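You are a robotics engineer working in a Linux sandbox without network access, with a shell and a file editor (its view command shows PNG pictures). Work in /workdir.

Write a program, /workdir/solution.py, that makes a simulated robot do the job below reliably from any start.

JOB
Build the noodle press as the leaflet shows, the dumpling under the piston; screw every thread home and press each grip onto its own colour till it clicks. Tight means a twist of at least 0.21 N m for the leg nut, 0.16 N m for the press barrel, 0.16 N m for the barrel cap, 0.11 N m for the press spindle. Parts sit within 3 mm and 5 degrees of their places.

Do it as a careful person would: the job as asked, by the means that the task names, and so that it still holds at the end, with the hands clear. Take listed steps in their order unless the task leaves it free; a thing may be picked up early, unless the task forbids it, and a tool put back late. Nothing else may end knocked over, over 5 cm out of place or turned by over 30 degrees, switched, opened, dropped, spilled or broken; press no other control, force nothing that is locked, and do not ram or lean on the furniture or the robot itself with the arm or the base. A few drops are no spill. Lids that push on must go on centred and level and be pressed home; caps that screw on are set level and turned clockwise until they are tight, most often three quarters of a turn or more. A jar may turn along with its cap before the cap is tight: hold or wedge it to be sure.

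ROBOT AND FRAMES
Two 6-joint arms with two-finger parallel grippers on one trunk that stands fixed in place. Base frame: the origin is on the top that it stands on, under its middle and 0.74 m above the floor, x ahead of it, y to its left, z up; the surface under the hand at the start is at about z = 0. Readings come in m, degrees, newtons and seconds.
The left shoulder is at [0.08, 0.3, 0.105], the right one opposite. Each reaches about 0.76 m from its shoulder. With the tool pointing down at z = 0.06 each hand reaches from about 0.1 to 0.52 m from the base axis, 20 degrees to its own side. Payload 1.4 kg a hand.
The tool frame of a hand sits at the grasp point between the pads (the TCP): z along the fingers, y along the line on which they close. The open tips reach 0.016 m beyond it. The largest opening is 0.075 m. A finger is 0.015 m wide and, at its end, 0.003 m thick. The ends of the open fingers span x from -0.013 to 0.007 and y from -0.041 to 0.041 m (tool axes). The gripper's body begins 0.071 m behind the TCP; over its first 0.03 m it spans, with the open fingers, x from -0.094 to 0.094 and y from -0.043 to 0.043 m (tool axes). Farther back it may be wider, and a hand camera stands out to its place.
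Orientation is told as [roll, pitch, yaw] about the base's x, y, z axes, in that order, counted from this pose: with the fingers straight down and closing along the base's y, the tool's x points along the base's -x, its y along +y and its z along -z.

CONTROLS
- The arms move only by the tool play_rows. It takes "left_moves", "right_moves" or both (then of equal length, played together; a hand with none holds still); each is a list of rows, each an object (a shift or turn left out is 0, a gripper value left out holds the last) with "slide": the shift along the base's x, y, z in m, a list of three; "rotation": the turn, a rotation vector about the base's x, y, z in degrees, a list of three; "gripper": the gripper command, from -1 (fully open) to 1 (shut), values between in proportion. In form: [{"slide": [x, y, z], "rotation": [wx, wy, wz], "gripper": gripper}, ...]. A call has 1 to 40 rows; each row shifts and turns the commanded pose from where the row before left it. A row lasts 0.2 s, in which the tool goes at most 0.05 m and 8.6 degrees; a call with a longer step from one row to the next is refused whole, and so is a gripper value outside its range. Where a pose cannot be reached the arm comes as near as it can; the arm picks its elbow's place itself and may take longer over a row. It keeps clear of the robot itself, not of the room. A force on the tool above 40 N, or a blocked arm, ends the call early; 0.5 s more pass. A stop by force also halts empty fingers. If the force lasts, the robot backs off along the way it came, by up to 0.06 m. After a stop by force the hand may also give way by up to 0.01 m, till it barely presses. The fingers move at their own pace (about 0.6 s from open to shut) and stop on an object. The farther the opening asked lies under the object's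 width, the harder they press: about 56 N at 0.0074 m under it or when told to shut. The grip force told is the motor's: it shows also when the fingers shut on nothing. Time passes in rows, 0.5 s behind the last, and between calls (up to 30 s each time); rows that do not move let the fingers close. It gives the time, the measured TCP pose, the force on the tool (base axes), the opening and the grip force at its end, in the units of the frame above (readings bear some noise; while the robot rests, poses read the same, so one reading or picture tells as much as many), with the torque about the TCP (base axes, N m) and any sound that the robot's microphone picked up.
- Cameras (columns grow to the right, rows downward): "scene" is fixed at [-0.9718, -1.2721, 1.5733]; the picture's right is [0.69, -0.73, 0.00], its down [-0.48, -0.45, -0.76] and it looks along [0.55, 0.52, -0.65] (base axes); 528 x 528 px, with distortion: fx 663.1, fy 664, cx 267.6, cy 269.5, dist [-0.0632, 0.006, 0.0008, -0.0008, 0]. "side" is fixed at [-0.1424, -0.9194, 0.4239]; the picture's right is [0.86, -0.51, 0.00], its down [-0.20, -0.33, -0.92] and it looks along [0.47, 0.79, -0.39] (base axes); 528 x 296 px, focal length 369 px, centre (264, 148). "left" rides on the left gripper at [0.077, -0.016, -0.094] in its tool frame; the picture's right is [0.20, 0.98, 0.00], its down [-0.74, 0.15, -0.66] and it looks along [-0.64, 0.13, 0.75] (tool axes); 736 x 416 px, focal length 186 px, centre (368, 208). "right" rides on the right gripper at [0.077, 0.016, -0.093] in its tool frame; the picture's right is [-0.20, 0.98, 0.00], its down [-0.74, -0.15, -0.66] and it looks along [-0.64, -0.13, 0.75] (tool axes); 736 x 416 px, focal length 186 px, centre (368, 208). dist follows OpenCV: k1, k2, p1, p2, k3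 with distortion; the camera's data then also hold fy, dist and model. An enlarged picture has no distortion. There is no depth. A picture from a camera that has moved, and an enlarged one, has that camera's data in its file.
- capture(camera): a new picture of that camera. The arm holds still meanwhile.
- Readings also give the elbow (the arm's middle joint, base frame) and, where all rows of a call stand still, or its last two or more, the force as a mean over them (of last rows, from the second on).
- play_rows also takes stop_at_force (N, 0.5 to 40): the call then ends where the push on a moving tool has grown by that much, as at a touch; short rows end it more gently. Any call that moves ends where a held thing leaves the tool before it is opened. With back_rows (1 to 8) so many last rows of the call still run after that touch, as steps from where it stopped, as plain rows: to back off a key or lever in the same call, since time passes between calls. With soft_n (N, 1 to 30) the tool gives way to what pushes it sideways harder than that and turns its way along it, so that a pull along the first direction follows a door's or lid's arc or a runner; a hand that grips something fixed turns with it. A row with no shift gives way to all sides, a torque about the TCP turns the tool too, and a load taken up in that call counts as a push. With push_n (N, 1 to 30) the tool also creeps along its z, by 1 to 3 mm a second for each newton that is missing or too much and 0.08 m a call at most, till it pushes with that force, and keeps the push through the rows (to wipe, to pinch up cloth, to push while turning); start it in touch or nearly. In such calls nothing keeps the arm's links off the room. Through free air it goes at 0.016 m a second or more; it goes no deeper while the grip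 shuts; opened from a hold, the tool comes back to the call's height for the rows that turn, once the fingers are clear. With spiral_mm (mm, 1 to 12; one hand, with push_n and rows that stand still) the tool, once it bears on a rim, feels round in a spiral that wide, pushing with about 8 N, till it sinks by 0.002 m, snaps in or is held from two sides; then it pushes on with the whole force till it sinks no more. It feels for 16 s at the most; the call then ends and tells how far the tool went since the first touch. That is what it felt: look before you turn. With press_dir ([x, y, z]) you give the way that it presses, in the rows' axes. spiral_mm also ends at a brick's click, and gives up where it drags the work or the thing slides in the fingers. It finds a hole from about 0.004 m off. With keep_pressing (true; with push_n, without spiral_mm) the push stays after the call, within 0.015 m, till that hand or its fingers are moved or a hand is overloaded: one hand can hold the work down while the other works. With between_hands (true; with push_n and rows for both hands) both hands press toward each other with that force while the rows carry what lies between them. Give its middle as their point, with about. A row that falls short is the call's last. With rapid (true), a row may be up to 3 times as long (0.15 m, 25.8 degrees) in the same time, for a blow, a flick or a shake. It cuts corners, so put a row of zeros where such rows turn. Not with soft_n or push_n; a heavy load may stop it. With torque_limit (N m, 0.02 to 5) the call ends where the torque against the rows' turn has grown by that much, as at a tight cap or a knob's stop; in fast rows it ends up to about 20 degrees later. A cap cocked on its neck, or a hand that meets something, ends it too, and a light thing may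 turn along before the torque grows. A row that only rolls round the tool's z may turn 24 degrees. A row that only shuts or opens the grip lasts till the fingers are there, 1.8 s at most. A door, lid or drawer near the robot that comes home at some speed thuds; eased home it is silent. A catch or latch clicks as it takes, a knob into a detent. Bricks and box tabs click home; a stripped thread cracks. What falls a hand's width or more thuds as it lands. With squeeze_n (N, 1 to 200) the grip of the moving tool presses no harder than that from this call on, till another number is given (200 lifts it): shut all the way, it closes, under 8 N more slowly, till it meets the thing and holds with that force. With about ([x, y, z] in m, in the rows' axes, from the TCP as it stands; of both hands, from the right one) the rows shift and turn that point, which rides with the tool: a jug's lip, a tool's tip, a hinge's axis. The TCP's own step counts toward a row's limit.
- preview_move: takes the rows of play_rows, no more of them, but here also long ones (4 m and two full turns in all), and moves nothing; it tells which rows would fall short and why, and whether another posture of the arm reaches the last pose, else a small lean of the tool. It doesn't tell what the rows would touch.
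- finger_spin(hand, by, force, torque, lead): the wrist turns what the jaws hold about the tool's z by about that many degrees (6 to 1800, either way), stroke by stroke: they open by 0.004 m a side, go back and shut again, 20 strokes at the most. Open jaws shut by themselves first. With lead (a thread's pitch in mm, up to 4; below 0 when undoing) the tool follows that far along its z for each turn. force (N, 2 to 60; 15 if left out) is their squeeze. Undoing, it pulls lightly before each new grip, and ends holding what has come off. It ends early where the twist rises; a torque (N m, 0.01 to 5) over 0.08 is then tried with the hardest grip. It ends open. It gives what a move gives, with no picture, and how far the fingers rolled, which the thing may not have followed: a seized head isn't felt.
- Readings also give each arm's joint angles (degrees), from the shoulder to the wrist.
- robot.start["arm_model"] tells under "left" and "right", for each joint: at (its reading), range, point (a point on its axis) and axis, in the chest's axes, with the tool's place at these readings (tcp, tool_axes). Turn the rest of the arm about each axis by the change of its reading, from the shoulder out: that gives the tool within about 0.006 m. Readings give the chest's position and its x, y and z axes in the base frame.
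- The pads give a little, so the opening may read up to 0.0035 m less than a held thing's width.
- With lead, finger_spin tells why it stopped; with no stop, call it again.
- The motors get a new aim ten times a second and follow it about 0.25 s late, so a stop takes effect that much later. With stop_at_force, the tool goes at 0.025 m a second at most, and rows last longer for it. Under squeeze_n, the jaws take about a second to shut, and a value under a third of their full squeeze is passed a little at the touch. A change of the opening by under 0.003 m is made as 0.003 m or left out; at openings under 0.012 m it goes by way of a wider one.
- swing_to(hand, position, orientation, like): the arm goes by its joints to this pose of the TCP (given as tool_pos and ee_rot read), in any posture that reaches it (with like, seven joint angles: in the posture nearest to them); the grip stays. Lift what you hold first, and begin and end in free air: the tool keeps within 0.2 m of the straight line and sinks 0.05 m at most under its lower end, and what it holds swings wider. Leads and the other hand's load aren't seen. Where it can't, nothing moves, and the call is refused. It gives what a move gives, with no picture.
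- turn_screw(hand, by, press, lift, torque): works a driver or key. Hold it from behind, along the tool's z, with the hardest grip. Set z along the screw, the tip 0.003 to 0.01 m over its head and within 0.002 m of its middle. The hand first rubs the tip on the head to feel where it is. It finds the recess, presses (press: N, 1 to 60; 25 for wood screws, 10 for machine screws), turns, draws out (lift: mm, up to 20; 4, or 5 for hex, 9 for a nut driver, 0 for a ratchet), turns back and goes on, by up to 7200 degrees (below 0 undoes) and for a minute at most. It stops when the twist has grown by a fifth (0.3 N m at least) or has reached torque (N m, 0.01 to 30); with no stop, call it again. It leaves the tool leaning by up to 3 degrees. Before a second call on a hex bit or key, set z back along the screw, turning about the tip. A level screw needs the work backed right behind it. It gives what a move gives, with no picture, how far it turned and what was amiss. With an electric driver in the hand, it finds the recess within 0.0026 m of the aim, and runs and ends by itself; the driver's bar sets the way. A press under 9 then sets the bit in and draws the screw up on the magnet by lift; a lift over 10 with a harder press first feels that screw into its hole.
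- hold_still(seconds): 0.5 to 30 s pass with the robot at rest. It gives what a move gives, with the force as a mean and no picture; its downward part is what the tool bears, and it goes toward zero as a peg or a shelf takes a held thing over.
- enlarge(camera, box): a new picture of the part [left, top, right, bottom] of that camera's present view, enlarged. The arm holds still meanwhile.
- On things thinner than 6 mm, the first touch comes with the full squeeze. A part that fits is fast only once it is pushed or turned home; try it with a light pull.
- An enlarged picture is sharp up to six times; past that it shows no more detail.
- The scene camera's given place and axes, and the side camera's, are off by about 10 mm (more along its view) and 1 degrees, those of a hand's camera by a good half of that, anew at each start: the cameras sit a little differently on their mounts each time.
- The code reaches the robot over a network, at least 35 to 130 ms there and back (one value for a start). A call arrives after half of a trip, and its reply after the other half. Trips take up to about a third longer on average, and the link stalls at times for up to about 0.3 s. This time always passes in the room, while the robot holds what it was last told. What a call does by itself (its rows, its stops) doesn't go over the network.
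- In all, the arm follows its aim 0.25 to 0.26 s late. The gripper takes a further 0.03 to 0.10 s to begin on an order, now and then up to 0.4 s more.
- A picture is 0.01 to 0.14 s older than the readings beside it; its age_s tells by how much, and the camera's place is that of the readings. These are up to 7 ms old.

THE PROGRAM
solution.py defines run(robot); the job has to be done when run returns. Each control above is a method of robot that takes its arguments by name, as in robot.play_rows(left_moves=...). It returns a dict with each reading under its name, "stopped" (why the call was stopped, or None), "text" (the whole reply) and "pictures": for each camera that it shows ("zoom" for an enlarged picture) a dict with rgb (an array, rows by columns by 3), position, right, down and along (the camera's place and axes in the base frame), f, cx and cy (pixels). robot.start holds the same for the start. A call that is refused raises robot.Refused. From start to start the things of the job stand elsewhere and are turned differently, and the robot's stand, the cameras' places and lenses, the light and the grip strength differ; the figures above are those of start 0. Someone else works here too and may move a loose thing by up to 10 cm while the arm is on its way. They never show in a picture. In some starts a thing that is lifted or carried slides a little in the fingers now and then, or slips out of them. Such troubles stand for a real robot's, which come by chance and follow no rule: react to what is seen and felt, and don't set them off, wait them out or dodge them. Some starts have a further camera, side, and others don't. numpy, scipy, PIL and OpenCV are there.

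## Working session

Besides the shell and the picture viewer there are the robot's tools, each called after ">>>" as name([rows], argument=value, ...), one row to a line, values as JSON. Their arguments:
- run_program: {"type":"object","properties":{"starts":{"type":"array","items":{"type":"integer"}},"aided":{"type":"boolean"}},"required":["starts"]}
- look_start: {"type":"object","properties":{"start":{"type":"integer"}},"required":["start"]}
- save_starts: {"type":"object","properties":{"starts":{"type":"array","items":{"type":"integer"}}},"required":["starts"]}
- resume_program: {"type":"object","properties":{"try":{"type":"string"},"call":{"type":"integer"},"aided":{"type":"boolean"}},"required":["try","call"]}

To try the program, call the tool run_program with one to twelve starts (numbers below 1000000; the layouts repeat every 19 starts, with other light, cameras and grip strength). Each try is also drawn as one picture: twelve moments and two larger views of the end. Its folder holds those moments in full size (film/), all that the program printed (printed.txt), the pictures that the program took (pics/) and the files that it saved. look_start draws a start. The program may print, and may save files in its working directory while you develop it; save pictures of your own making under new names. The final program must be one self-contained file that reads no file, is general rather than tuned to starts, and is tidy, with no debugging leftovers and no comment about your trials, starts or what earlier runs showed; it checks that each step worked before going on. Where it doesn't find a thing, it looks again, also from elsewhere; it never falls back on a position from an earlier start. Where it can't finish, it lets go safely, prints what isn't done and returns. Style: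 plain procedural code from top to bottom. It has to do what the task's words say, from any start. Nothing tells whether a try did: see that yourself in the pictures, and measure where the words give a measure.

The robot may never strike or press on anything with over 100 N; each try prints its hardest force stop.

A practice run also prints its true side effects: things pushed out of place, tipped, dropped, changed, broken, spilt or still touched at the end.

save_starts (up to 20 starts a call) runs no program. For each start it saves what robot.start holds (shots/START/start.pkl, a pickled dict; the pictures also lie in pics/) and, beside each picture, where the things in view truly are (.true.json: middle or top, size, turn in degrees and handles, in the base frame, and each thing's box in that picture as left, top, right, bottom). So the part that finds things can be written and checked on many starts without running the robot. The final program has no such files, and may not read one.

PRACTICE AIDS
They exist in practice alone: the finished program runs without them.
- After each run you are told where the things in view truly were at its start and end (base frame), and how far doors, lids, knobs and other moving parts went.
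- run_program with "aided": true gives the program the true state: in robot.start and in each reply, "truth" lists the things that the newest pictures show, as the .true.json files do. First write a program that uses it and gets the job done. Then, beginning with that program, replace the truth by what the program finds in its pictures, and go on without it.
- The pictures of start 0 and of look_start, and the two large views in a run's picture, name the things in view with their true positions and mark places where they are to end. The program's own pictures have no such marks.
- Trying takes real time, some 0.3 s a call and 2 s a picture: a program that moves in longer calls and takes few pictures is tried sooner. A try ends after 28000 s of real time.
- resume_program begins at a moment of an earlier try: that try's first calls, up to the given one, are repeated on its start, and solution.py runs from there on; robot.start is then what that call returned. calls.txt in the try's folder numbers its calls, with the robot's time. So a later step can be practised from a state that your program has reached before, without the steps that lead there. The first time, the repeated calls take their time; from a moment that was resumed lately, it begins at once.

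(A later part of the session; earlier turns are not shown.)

>>> run_program(starts=[220,221,222,223,224,225,226,227,228,229])

```text
start 220: the program ran to its end; ended at 3022 s after 1877 calls; force stops 0; side effects: none; picture: runs/112_start220/film.png
truly, at the start (base frame, m): press base middle [0.365, -0.27, 0.018], turned 178.0 degrees; noodle dish middle [0.146, 0.163, 0.014], turned -179.0 degrees; press leg middle [0.474, -0.433, 0.054], turned -110.0 degrees; press leg middle [0.457, -0.48, 0.054], turned -110.0 degrees; press leg middle [0.44, -0.528, 0.054], turned -110.0 degrees; press top plate middle [0.316, -0.014, 0.009], turned -88.0 degrees; noodle die middle [0.146, -0.131, 0.008], turned -150.0 degrees; rice dumpling middle [0.499, -0.094, 0.018], turned 168.0 degrees; press piston middle [0.207, -0.332, 0.015], turned 112.0 degrees; leg nut middle [0.201, -0.203, 0.007], turned 9.0 degrees; leg nut middle [0.272, -0.568, 0.007], turned -146.0 degrees; leg nut middle [0.238, -0.51, 0.007], turned -97.0 degrees; press barrel middle [0.407, 0.195, 0.039], turned 148.0 degrees; barrel cap middle [0.316, -0.484, 0.014], turned -44.0 degrees; press spindle middle [0.42, -0.584, 0.046], turned -20.0 degrees; red spindle grip middle [0.127, -0.588, 0.011], turned -117.0 degrees
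truly, at the end (base frame, m): press base middle [0.365, -0.27, 0.018], turned 178.0 degrees; noodle dish middle [0.367, -0.27, 0.028], turned 48.0 degrees; press leg middle [0.363, -0.35, 0.062], turned -94.0 degrees; press leg middle [0.436, -0.232, 0.062], turned -64.0 degrees; press leg middle [0.297, -0.228, 0.062], turned -34.0 degrees; press top plate middle [0.364, -0.29, 0.092], turned 178.0 degrees; noodle die middle [0.364, -0.27, 0.101], turned 118.0 degrees; rice dumpling middle [0.364, -0.269, 0.118], turned -158.0 degrees; press piston middle [0.366, -0.27, 0.154], turned 132.0 degrees; leg nut middle [0.436, -0.232, 0.101], turned -70.0 degrees; leg nut middle [0.297, -0.228, 0.101], turned -99.0 degrees; leg nut middle [0.363, -0.35, 0.101], turned -70.0 degrees; press barrel middle [0.365, -0.27, 0.133], turned -93.0 degrees; barrel cap middle [0.316, -0.484, 0.014], turned -44.0 degrees; press spindle middle [0.42, -0.584, 0.046], turned -20.0 degrees; red spindle grip middle [0.127, -0.588, 0.011], turned -117.0 degrees
dumpling: it has landed askew
dumpling: it has landed askew
dumpling: it has landed askew
piston: it does not sit in its place
piston: it does not sit in its place
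piston: it does not sit in its place
piston: it does not sit in its place
piston: it does not sit in its place
piston: it does not sit in its place
piston: it does not sit in its place
piston: it does not sit in its place
piston: it does not sit in its place
piston: it does not sit in its place
piston: it does not sit in its place
piston: it does not sit in its place
Not done: piston, cap, spindle, red grip, green grip

start 221: the program ran to its end; ended at 2382 s after 1367 calls; force stops 0; side effects: none; picture: runs/112_start221/film.png
truly, at the start (base frame, m): press base middle [0.31, -0.144, 0.018], turned -88.0 degrees; noodle dish middle [0.297, 0.311, 0.014], turned -51.0 degrees; press leg middle [0.468, -0.318, 0.054], turned -88.0 degrees; press leg middle [0.469, -0.368, 0.054], turned -88.0 degrees; press leg middle [0.47, -0.418, 0.054], turned -88.0 degrees; press top plate middle [0.325, 0.081, 0.009], turned -104.0 degrees; noodle die middle [0.354, -0.348, 0.008], turned -176.0 degrees; rice dumpling middle [0.496, -0.004, 0.018], turned -130.0 degrees; press piston middle [0.332, -0.505, 0.015], turned -124.0 degrees; leg nut middle [0.277, -0.351, 0.007], turned 19.0 degrees; leg nut middle [0.486, -0.236, 0.007], turned 120.0 degrees; leg nut middle [0.164, -0.368, 0.007], turned 41.0 degrees; press barrel middle [0.586, 0.145, 0.039], turned 134.0 degrees; barrel cap middle [0.245, -0.535, 0.014], turned -3.0 degrees; press spindle middle [0.472, -0.478, 0.046], turned 2.0 degrees; red spindle grip middle [0.151, -0.173, 0.011], turned -26.0 degrees
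truly, at the end (base frame, m): press base middle [0.31, -0.144, 0.018], turned -88.0 degrees; noodle dish middle [0.309, -0.144, 0.028], turned -82.0 degrees; press leg middle [0.267, -0.076, 0.062], turned -59.0 degrees; press leg middle [0.39, -0.141, 0.062], turned -91.0 degrees; press leg middle [0.272, -0.214, 0.062], turned -31.0 degrees; press top plate middle [0.329, -0.143, 0.092], turned -88.0 degrees; noodle die middle [0.309, -0.144, 0.101], turned -146.0 degrees; rice dumpling middle [0.308, -0.145, 0.115], turned -153.0 degrees; press piston middle [0.309, -0.143, 0.148], turned -64.0 degrees; leg nut middle [0.39, -0.141, 0.101], turned 18.0 degrees; leg nut middle [0.267, -0.076, 0.101], turned 157.0 degrees; leg nut middle [0.272, -0.214, 0.101], turned 144.0 degrees; press barrel middle [0.309, -0.144, 0.133], turned -40.0 degrees; barrel cap middle [0.309, -0.144, 0.176], turned 118.0 degrees; press spindle middle [0.309, -0.144, 0.208], turned 52.0 degrees; red spindle grip middle [0.283, -0.177, 0.243], turned -147.0 degrees
dumpling: it has landed askew
dumpling: it has landed askew
The press is built.

start 222: the program ran to its end; ended at 2569 s after 1607 calls; force stops 0; side effects: none; picture: runs/112_start222/film.png
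truly, at the start (base frame, m): press base middle [0.41, 0.203, 0.018], turned 2.0 degrees; noodle dish middle [0.098, 0.457, 0.014], turned -113.0 degrees; press leg middle [0.492, 0.044, 0.054], turned -108.0 degrees; press leg middle [0.476, -0.003, 0.054], turned -108.0 degrees; press leg middle [0.46, -0.051, 0.054], turned -108.0 degrees; press top plate middle [0.345, 0.42, 0.009], turned -90.0 degrees; noodle die middle [0.197, 0.111, 0.008], turned -75.0 degrees; rice dumpling middle [0.315, 0.58, 0.018], turned -165.0 degrees; press piston middle [0.281, -0.081, 0.015], turned -49.0 degrees; leg nut middle [0.461, -0.217, 0.007], turned -82.0 degrees; leg nut middle [0.193, 0.251, 0.007], turned -65.0 degrees; leg nut middle [0.368, 0.0, 0.007], turned -144.0 degrees; press barrel middle [0.5, 0.609, 0.039], turned 149.0 degrees; barrel cap middle [0.193, -0.284, 0.014], turned -89.0 degrees; press spindle middle [0.441, -0.107, 0.046], turned -18.0 degrees; red spindle grip middle [0.275, 0.123, 0.011], turned -4.0 degrees
truly, at the end (base frame, m): press base middle [0.41, 0.203, 0.018], turned 2.0 degrees; noodle dish middle [0.409, 0.204, 0.028], turned -161.0 degrees; press leg middle [0.408, 0.282, 0.062], turned -91.0 degrees; press leg middle [0.342, 0.161, 0.062], turned -150.0 degrees; press leg middle [0.48, 0.165, 0.062], turned -121.0 degrees; press top plate middle [0.427, 0.193, 0.092], turned -118.0 degrees; noodle die middle [0.41, 0.203, 0.101], turned -31.0 degrees; rice dumpling middle [0.412, 0.204, 0.115], turned 167.0 degrees; press piston middle [0.41, 0.203, 0.148], turned 20.0 degrees; leg nut middle [0.48, 0.165, 0.101], turned 8.0 degrees; leg nut middle [0.408, 0.282, 0.101], turned -12.0 degrees; leg nut middle [0.342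, 0.161, 0.101], turned -127.0 degrees; press barrel middle [0.409, 0.203, 0.133], turned -5.0 degrees; barrel cap middle [0.409, 0.203, 0.176], turned 7.0 degrees; press spindle middle [0.409, 0.203, 0.208], turned -5.0 degrees; red spindle grip middle [0.367, 0.206, 0.243], turned -104.0 degrees
nut 3: it is not where it was put
nut 3: it does not show in the hand
dumpling: it slipped out of the hand
dumpling: it has landed askew
piston: it slipped out of the hand
red grip: it slipped out of the hand
green grip: it slipped out of the hand
The press is built.

start 223: the program ran to its end; ended at 1808 s after 1122 calls; force stops 0; side effects: none; picture: runs/112_start223/film.png
truly, at the start (base frame, m): press base middle [0.327, 0.242, 0.018], turned -84.0 degrees; noodle dish middle [0.161, 0.674, 0.014], turned 13.0 degrees; press leg middle [0.446, 0.086, 0.054], turned -90.0 degrees; press leg middle [0.446, 0.036, 0.054], turned -90.0 degrees; press leg middle [0.446, -0.014, 0.054], turned -90.0 degrees; press top plate middle [0.141, 0.483, 0.009], turned 27.0 degrees; noodle die middle [0.395, 0.405, 0.008], turned 60.0 degrees; rice dumpling middle [0.589, 0.523, 0.018], turned 105.0 degrees; press piston middle [0.225, -0.108, 0.015], turned 59.0 degrees; leg nut middle [0.452, -0.153, 0.007], turned 137.0 degrees; leg nut middle [0.317, 0.021, 0.007], turned -70.0 degrees; leg nut middle [0.115, 0.189, 0.007], turned 19.0 degrees; press barrel middle [0.475, 0.727, 0.039], turned 42.0 degrees; barrel cap middle [0.327, -0.073, 0.014], turned 85.0 degrees; press spindle middle [0.445, -0.074, 0.046], turned 0.0 degrees; red spindle grip middle [0.246, -0.19, 0.011], turned 147.0 degrees
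truly, at the end (base frame, m): press base middle [0.327, 0.242, 0.018], turned -84.0 degrees; noodle dish middle [0.325, 0.242, 0.028], turned -106.0 degrees; press leg middle [0.295, 0.169, 0.062], turned -116.0 degrees; press leg middle [0.406, 0.251, 0.062], turned -86.0 degrees; press leg middle [0.279, 0.307, 0.062], turned -56.0 degrees; press top plate middle [0.347, 0.245, 0.092], turned -84.0 degrees; noodle die middle [0.327, 0.244, 0.101], turned 39.0 degrees; rice dumpling middle [0.327, 0.242, 0.115], turned 118.0 degrees; press piston middle [0.326, 0.242, 0.148], turned 105.0 degrees; leg nut middle [0.279, 0.307, 0.101], turned -173.0 degrees; leg nut middle [0.406, 0.251, 0.101], turned -33.0 degrees; leg nut middle [0.295, 0.169, 0.101], turned -18.0 degrees; press barrel middle [0.327, 0.243, 0.133], turned 24.0 degrees; barrel cap middle [0.327, 0.243, 0.176], turned 160.0 degrees; press spindle middle [0.327, 0.243, 0.208], turned 12.0 degrees; red spindle grip middle [0.286, 0.234, 0.243], turned -68.0 degrees
nut 3: something is in the hand's way
The press is built.

start 224: the program ran to its end; ended at 1685 s after 1017 calls; force stops 0; side effects: none; picture: runs/112_start224/film.png
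truly, at the start (base frame, m): press base middle [0.335, 0.25, 0.018], turned -90.0 degrees; noodle dish middle [0.171, 0.58, 0.014], turned -158.0 degrees; press leg middle [0.487, 0.092, 0.054], turned -89.0 degrees; press leg middle [0.488, 0.042, 0.054], turned -89.0 degrees; press leg middle [0.489, -0.008, 0.054], turned -89.0 degrees; press top plate middle [0.345, 0.47, 0.009], turned -90.0 degrees; noodle die middle [0.341, -0.018, 0.008], turned 161.0 degrees; rice dumpling middle [0.226, 0.403, 0.018], turned -22.0 degrees; press piston middle [0.174, 0.179, 0.015], turned -65.0 degrees; leg nut middle [0.287, 0.053, 0.007], turned 158.0 degrees; leg nut middle [0.47, 0.231, 0.007], turned -160.0 degrees; leg nut middle [0.105, 0.168, 0.007], turned 107.0 degrees; press barrel middle [0.424, 0.656, 0.039], turned 137.0 degrees; barrel cap middle [0.069, -0.126, 0.014], turned -13.0 degrees; press spindle middle [0.491, -0.068, 0.046], turned 1.0 degrees; red spindle grip middle [0.331, -0.198, 0.011], turned -123.0 degrees
truly, at the end (base frame, m): press base middle [0.335, 0.252, 0.018], turned -92.0 degrees; noodle dish middle [0.335, 0.25, 0.028], turned 87.0 degrees; press leg middle [0.293, 0.184, 0.062], turned -123.0 degrees; press leg middle [0.416, 0.25, 0.062], turned -92.0 degrees; press leg middle [0.297, 0.322, 0.062], turned -63.0 degrees; press top plate middle [0.355, 0.252, 0.092], turned -91.0 degrees; noodle die middle [0.334, 0.252, 0.101], turned -172.0 degrees; rice dumpling middle [0.333, 0.253, 0.115], turned -40.0 degrees; press piston middle [0.334, 0.252, 0.148], turned 22.0 degrees; leg nut middle [0.297, 0.322, 0.101], turned -162.0 degrees; leg nut middle [0.293, 0.184, 0.101], turned 156.0 degrees; leg nut middle [0.416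, 0.25, 0.101], turned 116.0 degrees; press barrel middle [0.335, 0.252, 0.133], turned 108.0 degrees; barrel cap middle [0.335, 0.252, 0.176], turned 132.0 degrees; press spindle middle [0.335, 0.252, 0.208], turned 0.0 degrees; red spindle grip middle [0.293, 0.252, 0.243], turned 180.0 degrees
The press is built.

start 225: the program ran to its end; ended at 1714 s after 1059 calls; force stops 0; side effects: none; picture: runs/112_start225/film.png
truly, at the start (base frame, m): press base middle [0.338, -0.25, 0.018], turned -87.0 degrees; noodle dish middle [0.279, 0.199, 0.014], turned 140.0 degrees; press leg middle [0.459, -0.447, 0.054], turned -86.0 degrees; press leg middle [0.463, -0.497, 0.054], turned -86.0 degrees; press leg middle [0.467, -0.547, 0.054], turned -86.0 degrees; press top plate middle [0.328, -0.036, 0.009], turned -80.0 degrees; noodle die middle [0.261, -0.461, 0.008], turned 72.0 degrees; rice dumpling middle [0.119, -0.173, 0.018], turned 42.0 degrees; press piston middle [0.126, -0.402, 0.015], turned -60.0 degrees; leg nut middle [0.506, -0.267, 0.007], turned -43.0 degrees; leg nut middle [0.167, -0.303, 0.007], turned -76.0 degrees; leg nut middle [0.35, -0.584, 0.007], turned -104.0 degrees; press barrel middle [0.648, 0.05, 0.039], turned 48.0 degrees; barrel cap middle [0.429, -0.684, 0.014], turned 5.0 degrees; press spindle middle [0.471, -0.607, 0.046], turned 4.0 degrees; red spindle grip middle [0.202, -0.699, 0.011], turned -52.0 degrees
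truly, at the end (base frame, m): press base middle [0.338, -0.25, 0.018], turned -87.0 degrees; noodle dish middle [0.339, -0.25, 0.028], turned 81.0 degrees; press leg middle [0.294, -0.183, 0.062], turned -59.0 degrees; press leg middle [0.418, -0.246, 0.062], turned -90.0 degrees; press leg middle [0.301, -0.321, 0.062], turned -120.0 degrees; press top plate middle [0.357, -0.248, 0.092], turned -87.0 degrees; noodle die middle [0.337, -0.249, 0.101], turned 119.0 degrees; rice dumpling middle [0.339, -0.248, 0.115], turned 26.0 degrees; press piston middle [0.338, -0.25, 0.148], turned 76.0 degrees; leg nut middle [0.418, -0.246, 0.101], turned -69.0 degrees; leg nut middle [0.301, -0.321, 0.101], turned 7.0 degrees; leg nut middle [0.294, -0.183, 0.101], turned -9.0 degrees; press barrel middle [0.337, -0.249, 0.133], turned -45.0 degrees; barrel cap middle [0.337, -0.249, 0.176], turned 99.0 degrees; press spindle middle [0.337, -0.249, 0.208], turned 13.0 degrees; red spindle grip middle [0.296, -0.259, 0.243], turned -154.0 degrees
The press is built.

start 226: the program ran to its end; ended at 1958 s after 1117 calls; force stops 0; side effects: np mat was pushed out of place; picture: runs/112_start226/film.png
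truly, at the start (base frame, m): press base middle [0.35, -0.228, 0.018], turned -88.0 degrees; noodle dish middle [0.269, 0.228, 0.014], turned 83.0 degrees; press leg middle [0.445, -0.425, 0.054], turned -90.0 degrees; press leg middle [0.445, -0.475, 0.054], turned -90.0 degrees; press leg middle [0.445, -0.525, 0.054], turned -90.0 degrees; press top plate middle [0.317, 0.017, 0.009], turned -4.0 degrees; noodle die middle [0.191, -0.39, 0.008], turned -3.0 degrees; rice dumpling middle [0.423, 0.222, 0.018], turned 117.0 degrees; press piston middle [0.197, -0.724, 0.015], turned 158.0 degrees; leg nut middle [0.382, -0.407, 0.007], turned -114.0 degrees; leg nut middle [0.583, -0.562, 0.007], turned -94.0 degrees; leg nut middle [0.085, -0.527, 0.007], turned 16.0 degrees; press barrel middle [0.54, 0.128, 0.039], turned 21.0 degrees; barrel cap middle [0.275, -0.559, 0.014], turned 166.0 degrees; press spindle middle [0.445, -0.585, 0.046], turned 0.0 degrees; red spindle grip middle [0.312, -0.697, 0.011], turned 109.0 degrees
truly, at the end (base frame, m): press base middle [0.35, -0.228, 0.018], turned -88.0 degrees; noodle dish middle [0.352, -0.228, 0.028], turned 16.0 degrees; press leg middle [0.308, -0.16, 0.062], turned -61.0 degrees; press leg middle [0.43, -0.225, 0.062], turned -90.0 degrees; press leg middle [0.312, -0.299, 0.062], turned -119.0 degrees; press top plate middle [0.37, -0.227, 0.092], turned -88.0 degrees; noodle die middle [0.35, -0.228, 0.101], turned 90.0 degrees; rice dumpling middle [0.353, -0.227, 0.115], turned -6.0 degrees; press piston middle [0.351, -0.228, 0.148], turned -107.0 degrees; leg nut middle [0.308, -0.16, 0.101], turned -77.0 degrees; leg nut middle [0.43, -0.225, 0.101], turned -41.0 degrees; leg nut middle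 [0.312, -0.299, 0.101], turned 75.0 degrees; press barrel middle [0.35, -0.228, 0.133], turned -77.0 degrees; barrel cap middle [0.35, -0.228, 0.176], turned -61.0 degrees; press spindle middle [0.35, -0.228, 0.208], turned 26.0 degrees; red spindle grip middle [0.313, -0.247, 0.243], turned 173.0 degrees
barrel: its place can't be reached with this grasp
cap: it is no longer where it was
cap: it does not sit in its place
cap: it is fast in its thread already
The press is built.

start 227: the program ran to its end; ended at 1921 s after 1153 calls; force stops 0; side effects: none; picture: runs/112_start227/film.png
truly, at the start (base frame, m): press base middle [0.214, -0.101, 0.018], turned 78.0 degrees; noodle dish middle [0.336, 0.39, 0.014], turned -66.0 degrees; press leg middle [0.455, -0.185, 0.054], turned -105.0 degrees; press leg middle [0.442, -0.233, 0.054], turned -105.0 degrees; press leg middle [0.429, -0.281, 0.054], turned -105.0 degrees; press top plate middle [0.295, 0.12, 0.009], turned -90.0 degrees; noodle die middle [0.205, -0.521, 0.008], turned 76.0 degrees; rice dumpling middle [0.13, 0.089, 0.018], turned 65.0 degrees; press piston middle [0.43, -0.473, 0.015], turned -93.0 degrees; leg nut middle [0.258, -0.274, 0.007], turned 68.0 degrees; leg nut middle [0.267, -0.385, 0.007], turned 166.0 degrees; leg nut middle [0.337, -0.402, 0.007], turned -169.0 degrees; press barrel middle [0.523, 0.24, 0.039], turned -21.0 degrees; barrel cap middle [0.114, -0.496, 0.014], turned -118.0 degrees; press spindle middle [0.413, -0.339, 0.046], turned -15.0 degrees; red spindle grip middle [0.264, -0.435, 0.011], turned -73.0 degrees
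truly, at the end (base frame, m): press base middle [0.214, -0.101, 0.018], turned 78.0 degrees; noodle dish middle [0.214, -0.1, 0.028], turned -124.0 degrees; press leg middle [0.268, -0.041, 0.062], turned -43.0 degrees; press leg middle [0.136, -0.084, 0.062], turned -14.0 degrees; press leg middle [0.239, -0.177, 0.062], turned -75.0 degrees; press top plate middle [0.22, -0.12, 0.092], turned -162.0 degrees; noodle die middle [0.213, -0.1, 0.101], turned -178.0 degrees; rice dumpling middle [0.214, -0.098, 0.115], turned 42.0 degrees; press piston middle [0.213, -0.101, 0.148], turned -11.0 degrees; leg nut middle [0.136, -0.084, 0.101], turned 152.0 degrees; leg nut middle [0.239, -0.177, 0.101], turned -156.0 degrees; leg nut middle [0.268, -0.041, 0.101], turned -130.0 degrees; press barrel middle [0.214, -0.101, 0.133], turned -53.0 degrees; barrel cap middle [0.214, -0.101, 0.176], turned 85.0 degrees; press spindle middle [0.214, -0.101, 0.208], turned 64.0 degrees; red spindle grip middle [0.195, -0.139, 0.243], turned -134.0 degrees
The press is built.

start 228: the program ran to its end; ended at 2097 s after 1198 calls; force stops 0; side effects: none; picture: runs/112_start228/film.png
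truly, at the start (base frame, m): press base middle [0.271, -0.11, 0.018], turned -90.0 degrees; noodle dish middle [0.197, 0.315, 0.014], turned 89.0 degrees; press leg middle [0.377, -0.289, 0.054], turned -90.0 degrees; press leg middle [0.377, -0.339, 0.054], turned -90.0 degrees; press leg middle [0.377, -0.389, 0.054], turned -90.0 degrees; press top plate middle [0.161, 0.113, 0.009], turned -107.0 degrees; noodle die middle [0.176, -0.401, 0.008], turned -166.0 degrees; rice dumpling middle [0.484, 0.149, 0.02], turned 95.0 degrees; press piston middle [0.246, -0.279, 0.015], turned -157.0 degrees; leg nut middle [0.416, -0.161, 0.007], turned 70.0 degrees; leg nut middle [0.004, -0.213, 0.007], turned 132.0 degrees; leg nut middle [0.032, -0.11, 0.007], turned -141.0 degrees; press barrel middle [0.343, 0.299, 0.039], turned 100.0 degrees; barrel cap middle [0.2, -0.536, 0.014], turned -172.0 degrees; press spindle middle [0.377, -0.449, 0.046], turned 0.0 degrees; red spindle grip middle [0.272, -0.39, 0.011], turned -85.0 degrees
truly, at the end (base frame, m): press base middle [0.271, -0.109, 0.018], turned -90.0 degrees; noodle dish middle [0.271, -0.11, 0.028], turned 69.0 degrees; press leg middle [0.231, -0.179, 0.062], turned -31.0 degrees; press leg middle [0.23, -0.041, 0.062], turned -62.0 degrees; press leg middle [0.351, -0.109, 0.062], turned -90.0 degrees; press top plate middle [0.291, -0.108, 0.092], turned -90.0 degrees; noodle die middle [0.27, -0.109, 0.101], turned -31.0 degrees; rice dumpling middle [0.272, -0.108, 0.115], turned -1.0 degrees; press piston middle [0.27, -0.108, 0.148], turned -78.0 degrees; leg nut middle [0.231, -0.179, 0.101], turned 39.0 degrees; leg nut middle [0.23, -0.041, 0.101], turned 7.0 degrees; leg nut middle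 [0.351, -0.109, 0.101], turned 96.0 degrees; press barrel middle [0.271, -0.109, 0.133], turned 46.0 degrees; barrel cap middle [0.271, -0.109, 0.176], turned -50.0 degrees; press spindle middle [0.271, -0.109, 0.208], turned 55.0 degrees; red spindle grip middle [0.247, -0.143, 0.243], turned -141.0 degrees
nut 1: it slipped out of the hand
nut 1: it slipped out of the hand
nut 2: the hand would come too near the robot's body
barrel: it is no longer where it was
The press is built.

start 229: the program ran to its end; ended at 2603 s after 1475 calls; force stops 0; side effects: none; picture: runs/112_start229/film.png
truly, at the start (base frame, m): press base middle [0.33, 0.227, 0.018], turned -90.0 degrees; noodle dish middle [0.086, 0.532, 0.014], turned 18.0 degrees; press leg middle [0.493, 0.078, 0.054], turned -106.0 degrees; press leg middle [0.48, 0.03, 0.054], turned -106.0 degrees; press leg middle [0.466, -0.018, 0.054], turned -106.0 degrees; press top plate middle [0.398, 0.486, 0.009], turned -20.0 degrees; noodle die middle [0.152, 0.097, 0.008], turned 25.0 degrees; rice dumpling middle [0.482, 0.177, 0.018], turned -75.0 degrees; press piston middle [0.252, -0.169, 0.015], turned -20.0 degrees; leg nut middle [0.405, -0.14, 0.007], turned 93.0 degrees; leg nut middle [0.183, -0.036, 0.007], turned 163.0 degrees; leg nut middle [0.302, 0.04, 0.007], turned -86.0 degrees; press barrel middle [0.322, 0.705, 0.039], turned -150.0 degrees; barrel cap middle [0.102, 0.003, 0.014], turned 93.0 degrees; press spindle middle [0.449, -0.076, 0.046], turned -16.0 degrees; red spindle grip middle [0.237, 0.378, 0.011], turned -88.0 degrees
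truly, at the end (base frame, m): press base middle [0.33, 0.227, 0.018], turned -90.0 degrees; noodle dish middle [0.33, 0.226, 0.028], turned -84.0 degrees; press leg middle [0.29, 0.158, 0.062], turned -120.0 degrees; press leg middle [0.41, 0.227, 0.062], turned -92.0 degrees; press leg middle [0.289, 0.295, 0.062], turned -61.0 degrees; press top plate middle [0.349, 0.227, 0.092], turned -89.0 degrees; noodle die middle [0.329, 0.227, 0.101], turned 69.0 degrees; rice dumpling middle [0.327, 0.227, 0.115], turned -36.0 degrees; press piston middle [0.33, 0.226, 0.148], turned 43.0 degrees; leg nut middle [0.41, 0.227, 0.101], turned 108.0 degrees; leg nut middle [0.289, 0.295, 0.101], turned -127.0 degrees; leg nut middle [0.29, 0.158, 0.101], turned -77.0 degrees; press barrel middle [0.329, 0.227, 0.133], turned -12.0 degrees; barrel cap middle [0.34, -0.244, 0.014], turned -172.0 degrees; press spindle middle [0.449, -0.076, 0.046], turned -16.0 degrees; red spindle grip middle [0.237, 0.378, 0.011], turned -88.0 degrees
dumpling: it has landed askew
dumpling: it has landed askew
cap: it does not sit in its place
cap: it is fast in its thread already
cap: it does not sit in its thread
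cap: it is fast in its thread already
cap: it does not sit in its thread
cap: it is fast in its thread already
cap: it does not sit in its thread
cap: it is fast in its thread already
cap: it does not sit in its thread
cap: it is fast in its thread already
cap: it is not where it was put
cap: its place can't be reached with this grasp
Not done: cap, spindle, red grip, green grip
```

```bash
cd /workdir; cat src/p9_screwing.py; cat dev/ps.py; head -c 1500 runs/112_start229/calls.txt; ls runs/112_start229/pics | wc -l;  ls runs/112_start229/pics | tail -3
```

```text
# ---------------------------------------------------------------- screwing

THREADS = {  # the pitch in mm, and the grasps for turning
    "nut": (1.25, [((0, 0), (12,), 27, (0,), 0, 0)]),
    "barrel": (2, [((0, 0), (36,), 55, (0,), 0, 0)]),
    "cap": (2, [((0, 0), (3,), 62, (0,), 0, 0)]),
    "spindle": (4, [((x, 0), (55.5,), 16.5, (0, 180), tilt, abs(tilt) / 45 + abs(x) / 40)
                    for x in (0, -17, 17) for tilt in (-42, -32, -22, -12, 0, 12, 22, 32, 42)]),
}
TIGHT = 0.5  # N m: more than any of the threads needs, by more than the joints' friction adds to the reading
STROKE_STEP = 5 * DEG
NIP = 3 * DEG
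OVER_DUMPLING = 0.046


def pitch_of(name):
    """How far the part sinks as it is turned by one radian."""
    return THREADS[kind_of(name)][0] * MM / (2 * np.pi)


def sweeps_of(free):
    """How far clockwise a stroke can go from each step of a full turn, given at which steps the hand is free."""
    sweeps, count = np.zeros(free.shape), free.shape[-1]
    for index in range(2 * count - 1, -1, -1):
        sweeps[..., index % count] = free[..., index % count] * (sweeps[..., (index + 1) % count] + STROKE_STEP)
    return sweeps - STROKE_STEP


def joints_round(side, name, grasps, rise=0.0):
    frames = where(name) @ raised(rise) @ spin(2, -np.arange(0, 2 * np.pi, STROKE_STEP))
    return joints_for(side, frames @ grasps[..., None, :, :])


def free_sweeps(side, name, grasp, gap):
    joints = joints_round(side, name, grasp)
    return sweeps_of((joint_room(joints) > 4 * DEG) & (clearance(side, joints, gap, skip=[name, OTHER[side]]) > 0))


def plan_stroke(side, name, rise=0.0):
    """The grasp, in the part's frame, from which the hand can turn the part farthest, and could lift it by the rise."""
    grasps, widths, dislikes = grasps_of(THREADS[kind_of(name)][1])
    starts = slice(1 if parts[name]["repeats"] else None)
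    if name == "spindle":
        balls = moved_balls(grasps, np.vstack([hand_balls(widths[0] + more) for more in (5 * MM, OPENING)]))
        rooms = distance_to(parts[name], balls[..., :3].reshape(-1, 3)).reshape(len(grasps), -1) - balls[..., 3]
        dislikes = dislikes + 9 * (rooms.min(axis=1) < 0.4 * MM)
    reached, lifted = (joint_room(joints_round(side, name, grasps, height)) > 4 * DEG for height in (0.0, rise))
    bounds = (sweeps_of(reached) * lifted)[:, starts].max(axis=1) - 0.3 * dislikes
    best = {"worth": -np.inf}
    for number in np.argsort(-bounds)[:12]:
        if bounds[number] > best["worth"]:
            sweeps = (free_sweeps(side, name, grasps[number], open_gap(widths[number])) * lifted[number])[starts]
            plan = {"grasp": spin(2, -sweeps.argmax() * STROKE_STEP) @ grasps[number], "width": widths[number],
                    "sweep": sweeps.max(), "worth": sweeps.max() - 0.3 * dislikes[number]}
            best = max(best, plan, key=lambda one: one["worth"])
    return best


def turning_pace(grasp):
    """A tilted hand takes the whole arm round with it, and would stray from the part's axis in a hurry."""
    return np.interp(180 - lean(grasp) / DEG, (15, 25, 45), (2.4, 1.3, 0.7))


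def wind(side, name, angle, pace, lead=0.0, **options):
    """Turns the part on clockwise, the motors being ahead by the lead; tells how far it went and what stopped it."""
    frame, tool, joints = where(name), where(side), arms[side]["joints"]
    angles = lead + np.linspace(0, angle, 3 + int(abs(angle) / STROKE_STEP))[1:]
    tools = frame @ raised(-angles * pitch_of(name)) @ spin(2, -angles) @ inverse(frame) @ tool
    stopped = play(side, joints_for(side, tools), pace, touch=True, **options)
    if arms[side]["gap"] < 10 * MM:
        lose(name)
        raise Trouble("the fingers did not close on it")
    rough = (joints - arms[side]["joints"])[[0, 5]].sum()
    done = rough - heading(spin(2, rough) @ where(side) @ inverse(tool))
    if belief["parent"][name] != side:
        belief["value"][name] = belief["value"][name] @ raised(-done * pitch_of(name)) @ spin(2, -done)
        doubt(name, spread(0.05, 0.3, 0.1, 4))
    return done, stopped


def swing_back(side, name, plan):
    """Opens the hand and takes it to the stroke's start: round the part if that way is free."""
    here, gap, start = inverse(where(name)) @ where(side), open_gap(plan["width"]), where(name) @ plan["grasp"]
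    sense = np.sign(plan["sweep"])
    angle = sense * ((sense * heading(plan["grasp"] @ inverse(here)) + 60 * DEG) % (2 * np.pi) - 60 * DEG)
    shares = np.linspace(0, 1, 3 + int(abs(angle) / STROKE_STEP))[1:]
    joints = joints_for(side, where(name) @ spin(2, shares * angle) @ between(here, spin(2, -angle) @ plan["grasp"], shares))
    smooth = np.abs(np.diff(joints, axis=0)).max() < 25 * DEG
    near = length(apply(here, PAD) - apply(plan["grasp"], PAD)) < 0.03
    if smooth and near and clearance(side, joints, gap)[len(joints) // 8:].min() > -0.5 * MM:
        tilting = abs(lean(here) - lean(plan["grasp"])) > 10 * DEG
        stopped = play(side, joints, 0.7 if tilting else turning_pace(plan["grasp"]), gap=gap, squeeze_n=200)
    else:
        set_gap(side, max(gap, arms[side]["gap"]), squeeze_n=200)
        get_clear(side)
        set_gap(side, gap)
        stopped = not come_to(side, start)
    miss = miss_of(side, start)
    if not stopped and (abs(miss[2]) > 1.5 * MM or length(miss[:2]) > 3 * MM):
        settle(side, start, 1.5 * MM)
    if stopped or length(miss_of(side, start)[:3]) > 7 * MM:
        raise Trouble("the hand could not get round it")


def twist_on(side, name):
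    """The torque with which the hand turns the part clockwise about its own axis."""
    return (arms[side]["torque"] + np.cross((where(side) - where(name))[:3, 3], arms[side]["force"]))[2]


def tighten(side, name, sweep, twist=TIGHT):
    """Turns the seated part on in small steps, with the hardest grip; tells whether the twist was reached."""
    set_gap(side, 0, squeeze_n=200)
    lead = 0.0
    for _ in range(min(round(sweep / NIP), 20)):
        done, stopped = wind(side, name, NIP, 0.3, lead)
        lead += NIP - done
        if stopped or twist_on(side, name) > twist:
            return not stopped
    return False


def note_coaxial(name, holder, seat):
    """Takes in that the part is on its seat's axis, at whatever height and turn."""
    here = inverse(where(holder) @ seat) @ where(name)
    constrain(name, holder, seat @ raised(here[2, 3]) @ spin(2, heading(here)), spread(0.3, 100, 0.5, 100))


def height_in_thread(side, name, holder, seat):
    """Looks at the part and tells how far it is above its seat."""
    confirm(side, name)
    miss = miss_of(name, where(holder) @ seat)
    if length(miss[:2]) > 2.5 * MM or lean(inverse(where(holder) @ seat) @ where(name)) > 4 * DEG:
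        raise Trouble("it does not sit in its thread")
    note_coaxial(name, holder, seat)
    return miss[2]


def screw_home(side, name, holder, seat):
    """Turns a part that sits in its thread, stroke by stroke, till it is seated and tight."""
    if plan_stroke(OTHER[side], name)["worth"] > 1.3 * max(plan_stroke(side, name)["worth"], 0) + 15 * DEG:
        withdraw(side)
        side = OTHER[side]
    park(OTHER[side])
    travel_left = ENTRIES[kind_of(name)][1] * MM / pitch_of(name) + 4 * np.pi
    stopped = None
    for stroke in range(60):
        if stroke % 2 == 0 or stopped or name == "spindle":
            height = height_in_thread(side, name, holder, seat)
        plan = plan_stroke(side, name)
        if plan["worth"] < 5 * DEG or travel_left < 0:
            break
        swing_back(side, name, plan)
        if stopped and height < 2.5 * MM:
            if tighten(side, name, plan["sweep"]):
                withdraw(side)
                return
            stopped, travel_left = None, travel_left - np.pi
            continue
        squeeze = np.clip(0.54 / plan["width"], 9, 20)
        gently = name == "spindle" and height < plan["sweep"] * pitch_of(name) + 0.9 * MM
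        pace = 0.6 if gently else turning_pace(plan["grasp"])
        done, stopped = wind(side, name, plan["sweep"], pace, gap=0, squeeze_n=squeeze, torque_limit=0.13)
        travel_left -= max(done, np.pi / 3)
        if stopped:
            doubt("base", spread(2, 0, 0, 2) * (name == "spindle"))
            set_gap(side, open_gap(plan["width"]), squeeze_n=200)
    raise Trouble("it did not come tight")


def screw_off(name, holder, seat):
    """Turns the barrel out of its thread and lifts it over the dumpling; tells the arm.

    It may sink back once it is free, so the last of the way is counted and not judged by its height.
    """
    side = max(SIDES, key=lambda one: plan_stroke(one, name, OVER_DUMPLING)["worth"])
    park(OTHER[side])
    for _ in range(25):
        plan = plan_stroke(side, name, OVER_DUMPLING)
        if plan["worth"] < 5 * DEG:
            break
        plan.update({"grasp": spin(2, -plan["sweep"]) @ plan["grasp"], "sweep": -plan["sweep"]})
        swing_back(side, name, plan)
        height = height_in_thread(side, name, holder, seat)
        if rig["unscrewed"] > 4.3 * MM:
            height = max(height, rig["unscrewed"])
        done, _ = wind(side, name, plan["sweep"], 0.7, gap=0, squeeze_n=200, torque_limit=0.2 if height > 1.2 * MM else 2)
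        rig["unscrewed"] = height - done * pitch_of(name)
        if rig["unscrewed"] > 6.8 * MM:
            grip_part(side, name, plan)
            slide_to(side, raised(OVER_DUMPLING - 5 * MM) @ where(side), 0.15)
            doubt(name, spread(0.5, 1.5, 1, 1))
            check_held(side, name, inspect(side, name)[0])
            return side
    raise Trouble("it does not come off")
# sheet of the pictures of a real run: ps.py RUNDIR COLS first last step
import sys,glob,cv2,numpy as np,os
d='/workdir/runs/'+sys.argv[1]; cols=int(sys.argv[2]); a,b,st=map(int,sys.argv[3:6])
fs=sorted(glob.glob(d+'/pics/*.png'),key=lambda f:int(os.path.basename(f).split('_')[0]))
fs=[f for f in fs if a<=int(os.path.basename(f).split('_')[0])<=b][::st]
w=1840//cols; h=w*416//736; T=[]
for f in fs:
    im=cv2.resize(cv2.imread(f),(w,h),interpolation=cv2.INTER_AREA); cv2.putText(im,os.path.basename(f)[:-4],(3,14),0,.5,(0,0,255),1); T.append(im)
T+=[np.zeros_like(T[0])]*(-len(T)%cols)
cv2.imwrite('/workdir/pics/a.png',np.vstack([np.hstack(T[i:i+cols]) for i in range(0,len(T),cols)])); print(len(fs))
1 1.4 s play_rows
2 2.9 s play_rows
3 5.5 s play_rows
4 7.5 s play_rows
5 7.7 s capture
6 9.9 s play_rows
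7 10.0 s capture
8 10.4 s enlarge
9 13.7 s play_rows
10 13.8 s capture
11 14.1 s enlarge
12 15.1 s preview_move
13 16.7 s play_rows
14 16.8 s capture
15 17.1 s enlarge
16 17.6 s preview_move
17 19.5 s play_rows
18 19.6 s capture
19 19.9 s enlarge
20 20.5 s preview_move
21 23.2 s play_rows
22 23.4 s capture
23 23.6 s enlarge
24 24.2 s preview_move
25 26.4 s play_rows
26 26.5 s capture
27 26.8 s enlarge
28 27.2 s preview_move
29 31.9 s play_rows
30 32.0 s capture
31 32.2 s enlarge
32 32.7 s preview_move
33 36.3 s play_rows
34 36.5 s capture
35 36.7 s enlarge
36 37.2 s preview_move
37 40.8 s play_rows
38 40.9 s capture
39 41.2 s enlarge
40 44.0 s play_rows
41 49.0 s play_rows
42 49.1 s capture
43 49.4 s enlarge
44 50.6 s preview_move
45 52.0 s play_rows
46 52.2 s capture
47 52.5 s enlarge
48 54.9 s play_rows
49 55.0 s capture
50 55.3 s enlarge
51 58.5 s play_rows
52 58.6 s capture
53 58.9 s enlarge
54 61.6 s play_rows
55 61.7 s capture
56 62.0 s enlarge
57 66.8 s play_rows
58 66.9 s capture
59 67.2 s enlarge
60 70.0 s play_rows
61 70.1 s capture
62 70.3 s enlarge
63 74.0 s play_rows
64 74.1 s capture
65 74.3 s enlarge
66 78.8 s play_rows
67 82.3 s play_rows
68 82.5 s capture
69 83.2 s enlarge
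70 83.6 s enlarge
71 84.0 s enlarge
72 84.6 s enlarge
73 85.2 s enlarge
74 85.7 s enlarge
75 86.4 s enlarge
76 86.9 s preview_move
77 90.7 s play_rows
78 90.9 s capture
79 91.4 s enlarg730
995_zoom.png
999_left.json
999_left.png
```

View /workdir/runs/112_start226/film.png

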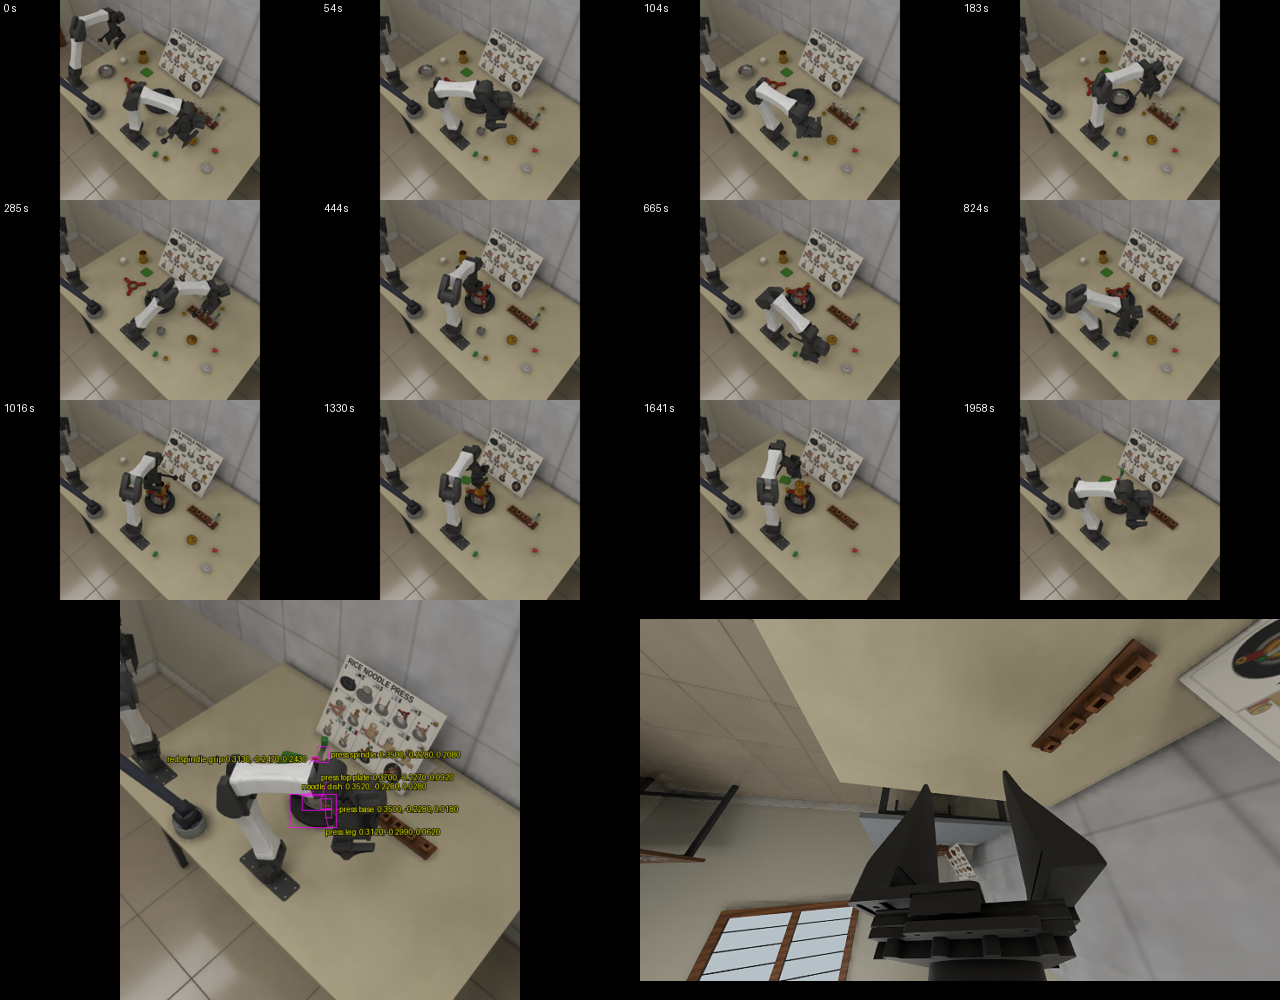

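```bash
cd /workdir; awk '$2>860 && $2<1200 && $3=="capture"{printf "%s:%s ",$1,$2}' runs/112_start226/calls.txt; a=$(awk '$2>860{print $1; exit}' runs/112_start226/calls.txt); b=$(awk '$2>1020{print $1; exit}' runs/112_start226/calls.txt); echo $a $b; python dev/ps.py 112_start226 5 $a $b 1; grep -n '"mat"' src/*.py
```

```text
527 607
15
src/p6_finding.py:248:    rig["mat"] = np.unique(np.vstack([rig["mat"], ground[near].round(2)]), axis=0)
src/p6_finding.py:488:    rig.update({"robot": robot, "floor": 0.1, "unseen": [], "unrest": 0.0, "done": {}, "mat": np.zeros((0, 3)),
src/p7_handling.py:458:    on_mat = (length(cells[:, None] - rig["mat"]) < parts[name]["radius"] + 0.012).sum(axis=1) > 2
```

View /workdir/pics/a.png

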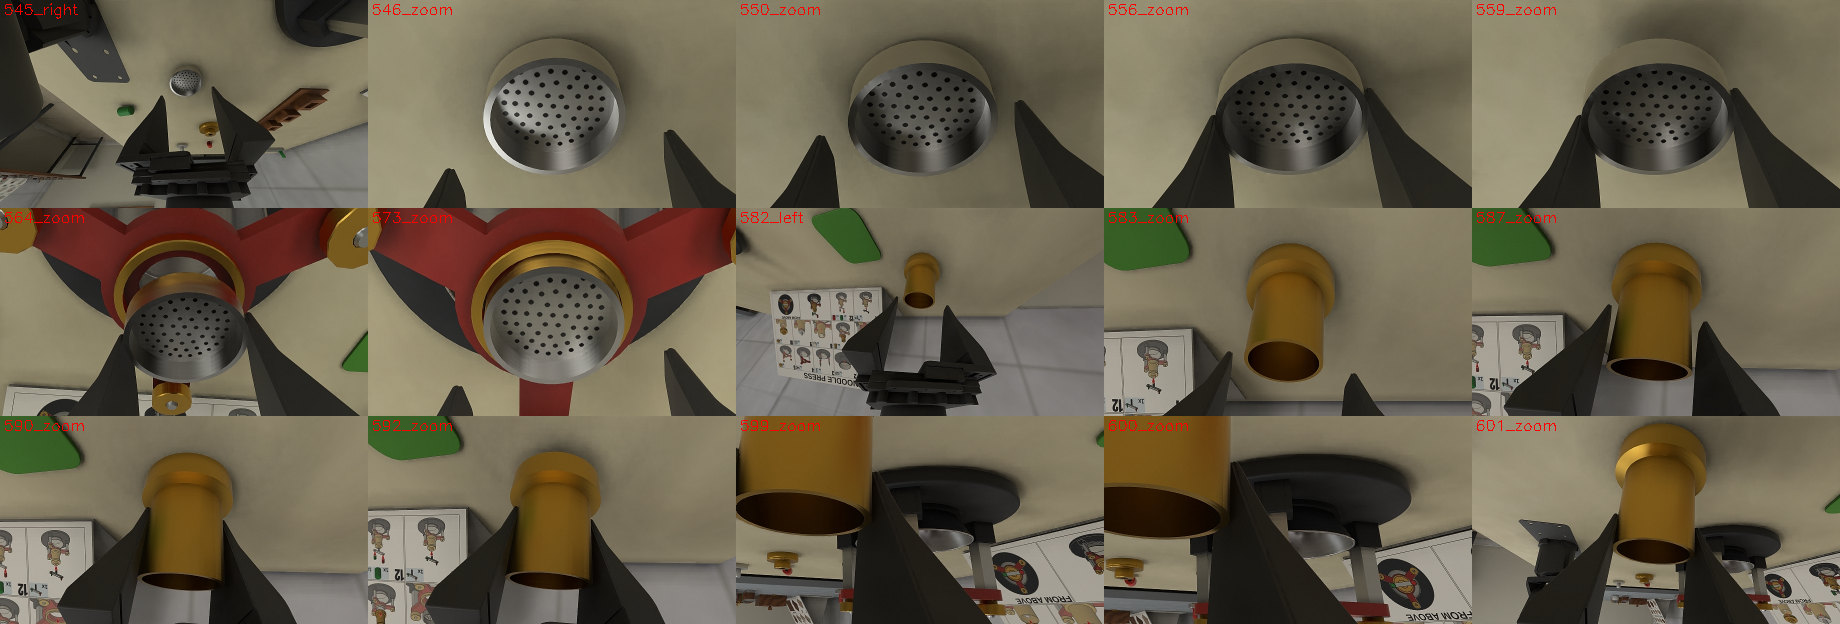

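```bash
cd /workdir; sed -n 225,275p src/p6_finding.py; sed -n 520,640p runs/112_start226/calls.txt | awk '{printf "%s:%s:%s ",$1,$2,substr($4,1,4)}'
```

```text
        add_part("spindle", inverse(way) @ spindle, spread(1, 0.2, 1, 2), "rack")
        for number, y in enumerate(RACK_SLOTS[:3], 1):
            add_part(f"leg {number}", pose([0, y * MM, 6 * MM]), spread(1, 0.2, 0.3, 2), "rack")
        rig["rack filled"] = True
        track_all(zoomed, ["rack"])


def pin_colours(picture, spindle):
    """From 0 to 2: how much red and green shows where a spindle at this pose has its red and its green pin."""
    total = 0.0
    for colour, x in PIN_X.items():
        seen = apply(inverse(where(picture["side"] + " camera")) @ spindle, np.array([(x, 0, z) for z in range(62, 78)]) * MM)
        pixels = pixels_of(picture, seen)
        off = cv2.distanceTransform((~picture["masks"][colour]).astype(np.uint8), cv2.DIST_L2, 3)[spots_of(picture, pixels)]
        total += np.mean(inside(picture, pixels) & (off < 4 * MM * picture["f"] / seen[:, 2]))
    return total


def note_mat(picture):
    """Keeps the green places on the table in mind, so as to set nothing down on the mat."""
    pixels = coarse_pixels(picture["rgb"])[picture["masks"]["green"][2::4, 2::4] & open_view(picture)[2::4, 2::4]]
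    ground = ground_under(picture["side"], picture["f"], picture["centre"], pixels)
    near = length(ground - where(picture["side"] + " camera")[:3, 3]) < 0.55
    rig["mat"] = np.unique(np.vstack([rig["mat"], ground[near].round(2)]), axis=0)


def look_round(side, wanted, fallen=False):
    """One wide picture: corrects the belief and looks for what is missing."""
    picture = photograph(side)
    for name, match in track_all(picture).items():
        if match is not None and belief["parent"][name] is None and name not in ("base", "rack", "leaflet"):
            rig["misses"][name] = rig["misses"].get(name, 0) + 1 if match < 0.3 else 0
            if rig["misses"][name] > 1:
                rig["misses"][name] = 0
                lose(name)
    if "leaflet" not in parts:
        vote_for_leaflet(picture)
        place_leaflet()
    spot_parts(picture, wanted, fallen)
    fill_rack(picture)
    note_mat(picture)
    return picture


def posture(side, swing, reach, height, tilt, roll):
    """Joint readings for a tool swung inward, reaching out, tilted outward and rolled inward by so much."""
    inward = -DEG if side == "left" else DEG
    tool = pose(ROOT[side] * [1, 1, 0]) @ spin(2, swing * inward) @ pose([reach, 0, height])
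    return joints_for(side, tool @ spin(1, -tilt * DEG) @ spin(2, roll * inward) @ DOWNWARD)


520:850.8:enla 521:852.1:play 522:855.2:play 523:855.3:prev 524:857.6:prev 525:858.7:play 526:859.0:prev 527:860.4:play 528:864.0:play 529:864.1:capt 530:864.6:enla 531:865.8:play 532:867.6:play 533:867.6:enla 534:869.5:play 535:870.5:play 536:870.6:enla 537:872.3:play 538:872.4:enla 539:872.7:prev 540:876.1:play 541:876.2:prev 542:877.8:play 543:878.0:prev 544:880.2:play 545:880.2:enla 546:887.3:enla 547:888.5:enla 548:892.2:play 549:893.8:play 550:895.6:play 551:897.8:play 552:898.1:prev 553:901.9:play 554:903.6:play 555:905.2:play 556:905.3:enla 557:907.6:play 558:909.4:play 559:911.0:play 560:913.1:play 561:914.5:play 562:914.6:enla 563:918.5:play 564:921.6:play 565:921.7:enla 566:932.0:enla 567:933.9:play 568:936.6:play 569:939.6:play 570:939.7:capt 571:940.1:enla 572:941.4:play 573:942.4:play 574:944.2:play 575:944.3:enla 576:945.9:play 577:947.0:play 578:948.0:play 579:949.5:play 580:949.6:enla 581:951.4:play 582:951.5:enla 583:956.1:play 584:957.6:play 585:957.7:enla 586:959.2:play 587:960.2:play 588:961.8:play 589:961.9:enla 590:964.2:play 591:964.3:enla 592:964.7:enla 593:968.6:play 594:973.8:play 595:977.2:play 596:982.6:play 597:982.8:enla 598:986.5:play 599:992.4:play 600:995.8:play 601:1002.2:play 602:1002.3:enla 603:1006.8:play 604:1012.6:play 605:1016.4:play 606:1019.9:play 607:1020.9:play 608:1021.0:enla 609:1023.4:play 610:1024.9:play 611:1026.3:play 612:1027.7:play 613:1029.2:play 614:1030.6:play 615:1031.6:play 616:1033.0:play 617:1035.0:play 618:1036.9:play 619:1038.2:play 620:1038.4:prev 621:1044.1:play 622:1044.9:play 623:1047.9:play 624:1048.0:capt 625:1048.5:enla 626:1049.7:play 627:1050.7:play 628:1051.8:play 629:1053.2:play 630:1053.3:enla 631:1055.0:play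 632:1056.0:play 633:1057.8:play 634:1058.9:hold 635:1059.0:enla 636:1060.8:play 637:1060.9:enla 638:1061.3:prev 639:1064.5:play 640:1064.6:enla 
```

```bash
cd /workdir; python dev/ps.py 112_start226 6 601 700 1; ls runs/112_start226/film
```

```text
23
00_0s.png
01_54s.png
02_104s.png
03_183s.png
04_285s.png
05_444s.png
06_665s.png
07_824s.png
08_1016s.png
09_1330s.png
10_1641s.png
11_1958s.png
```

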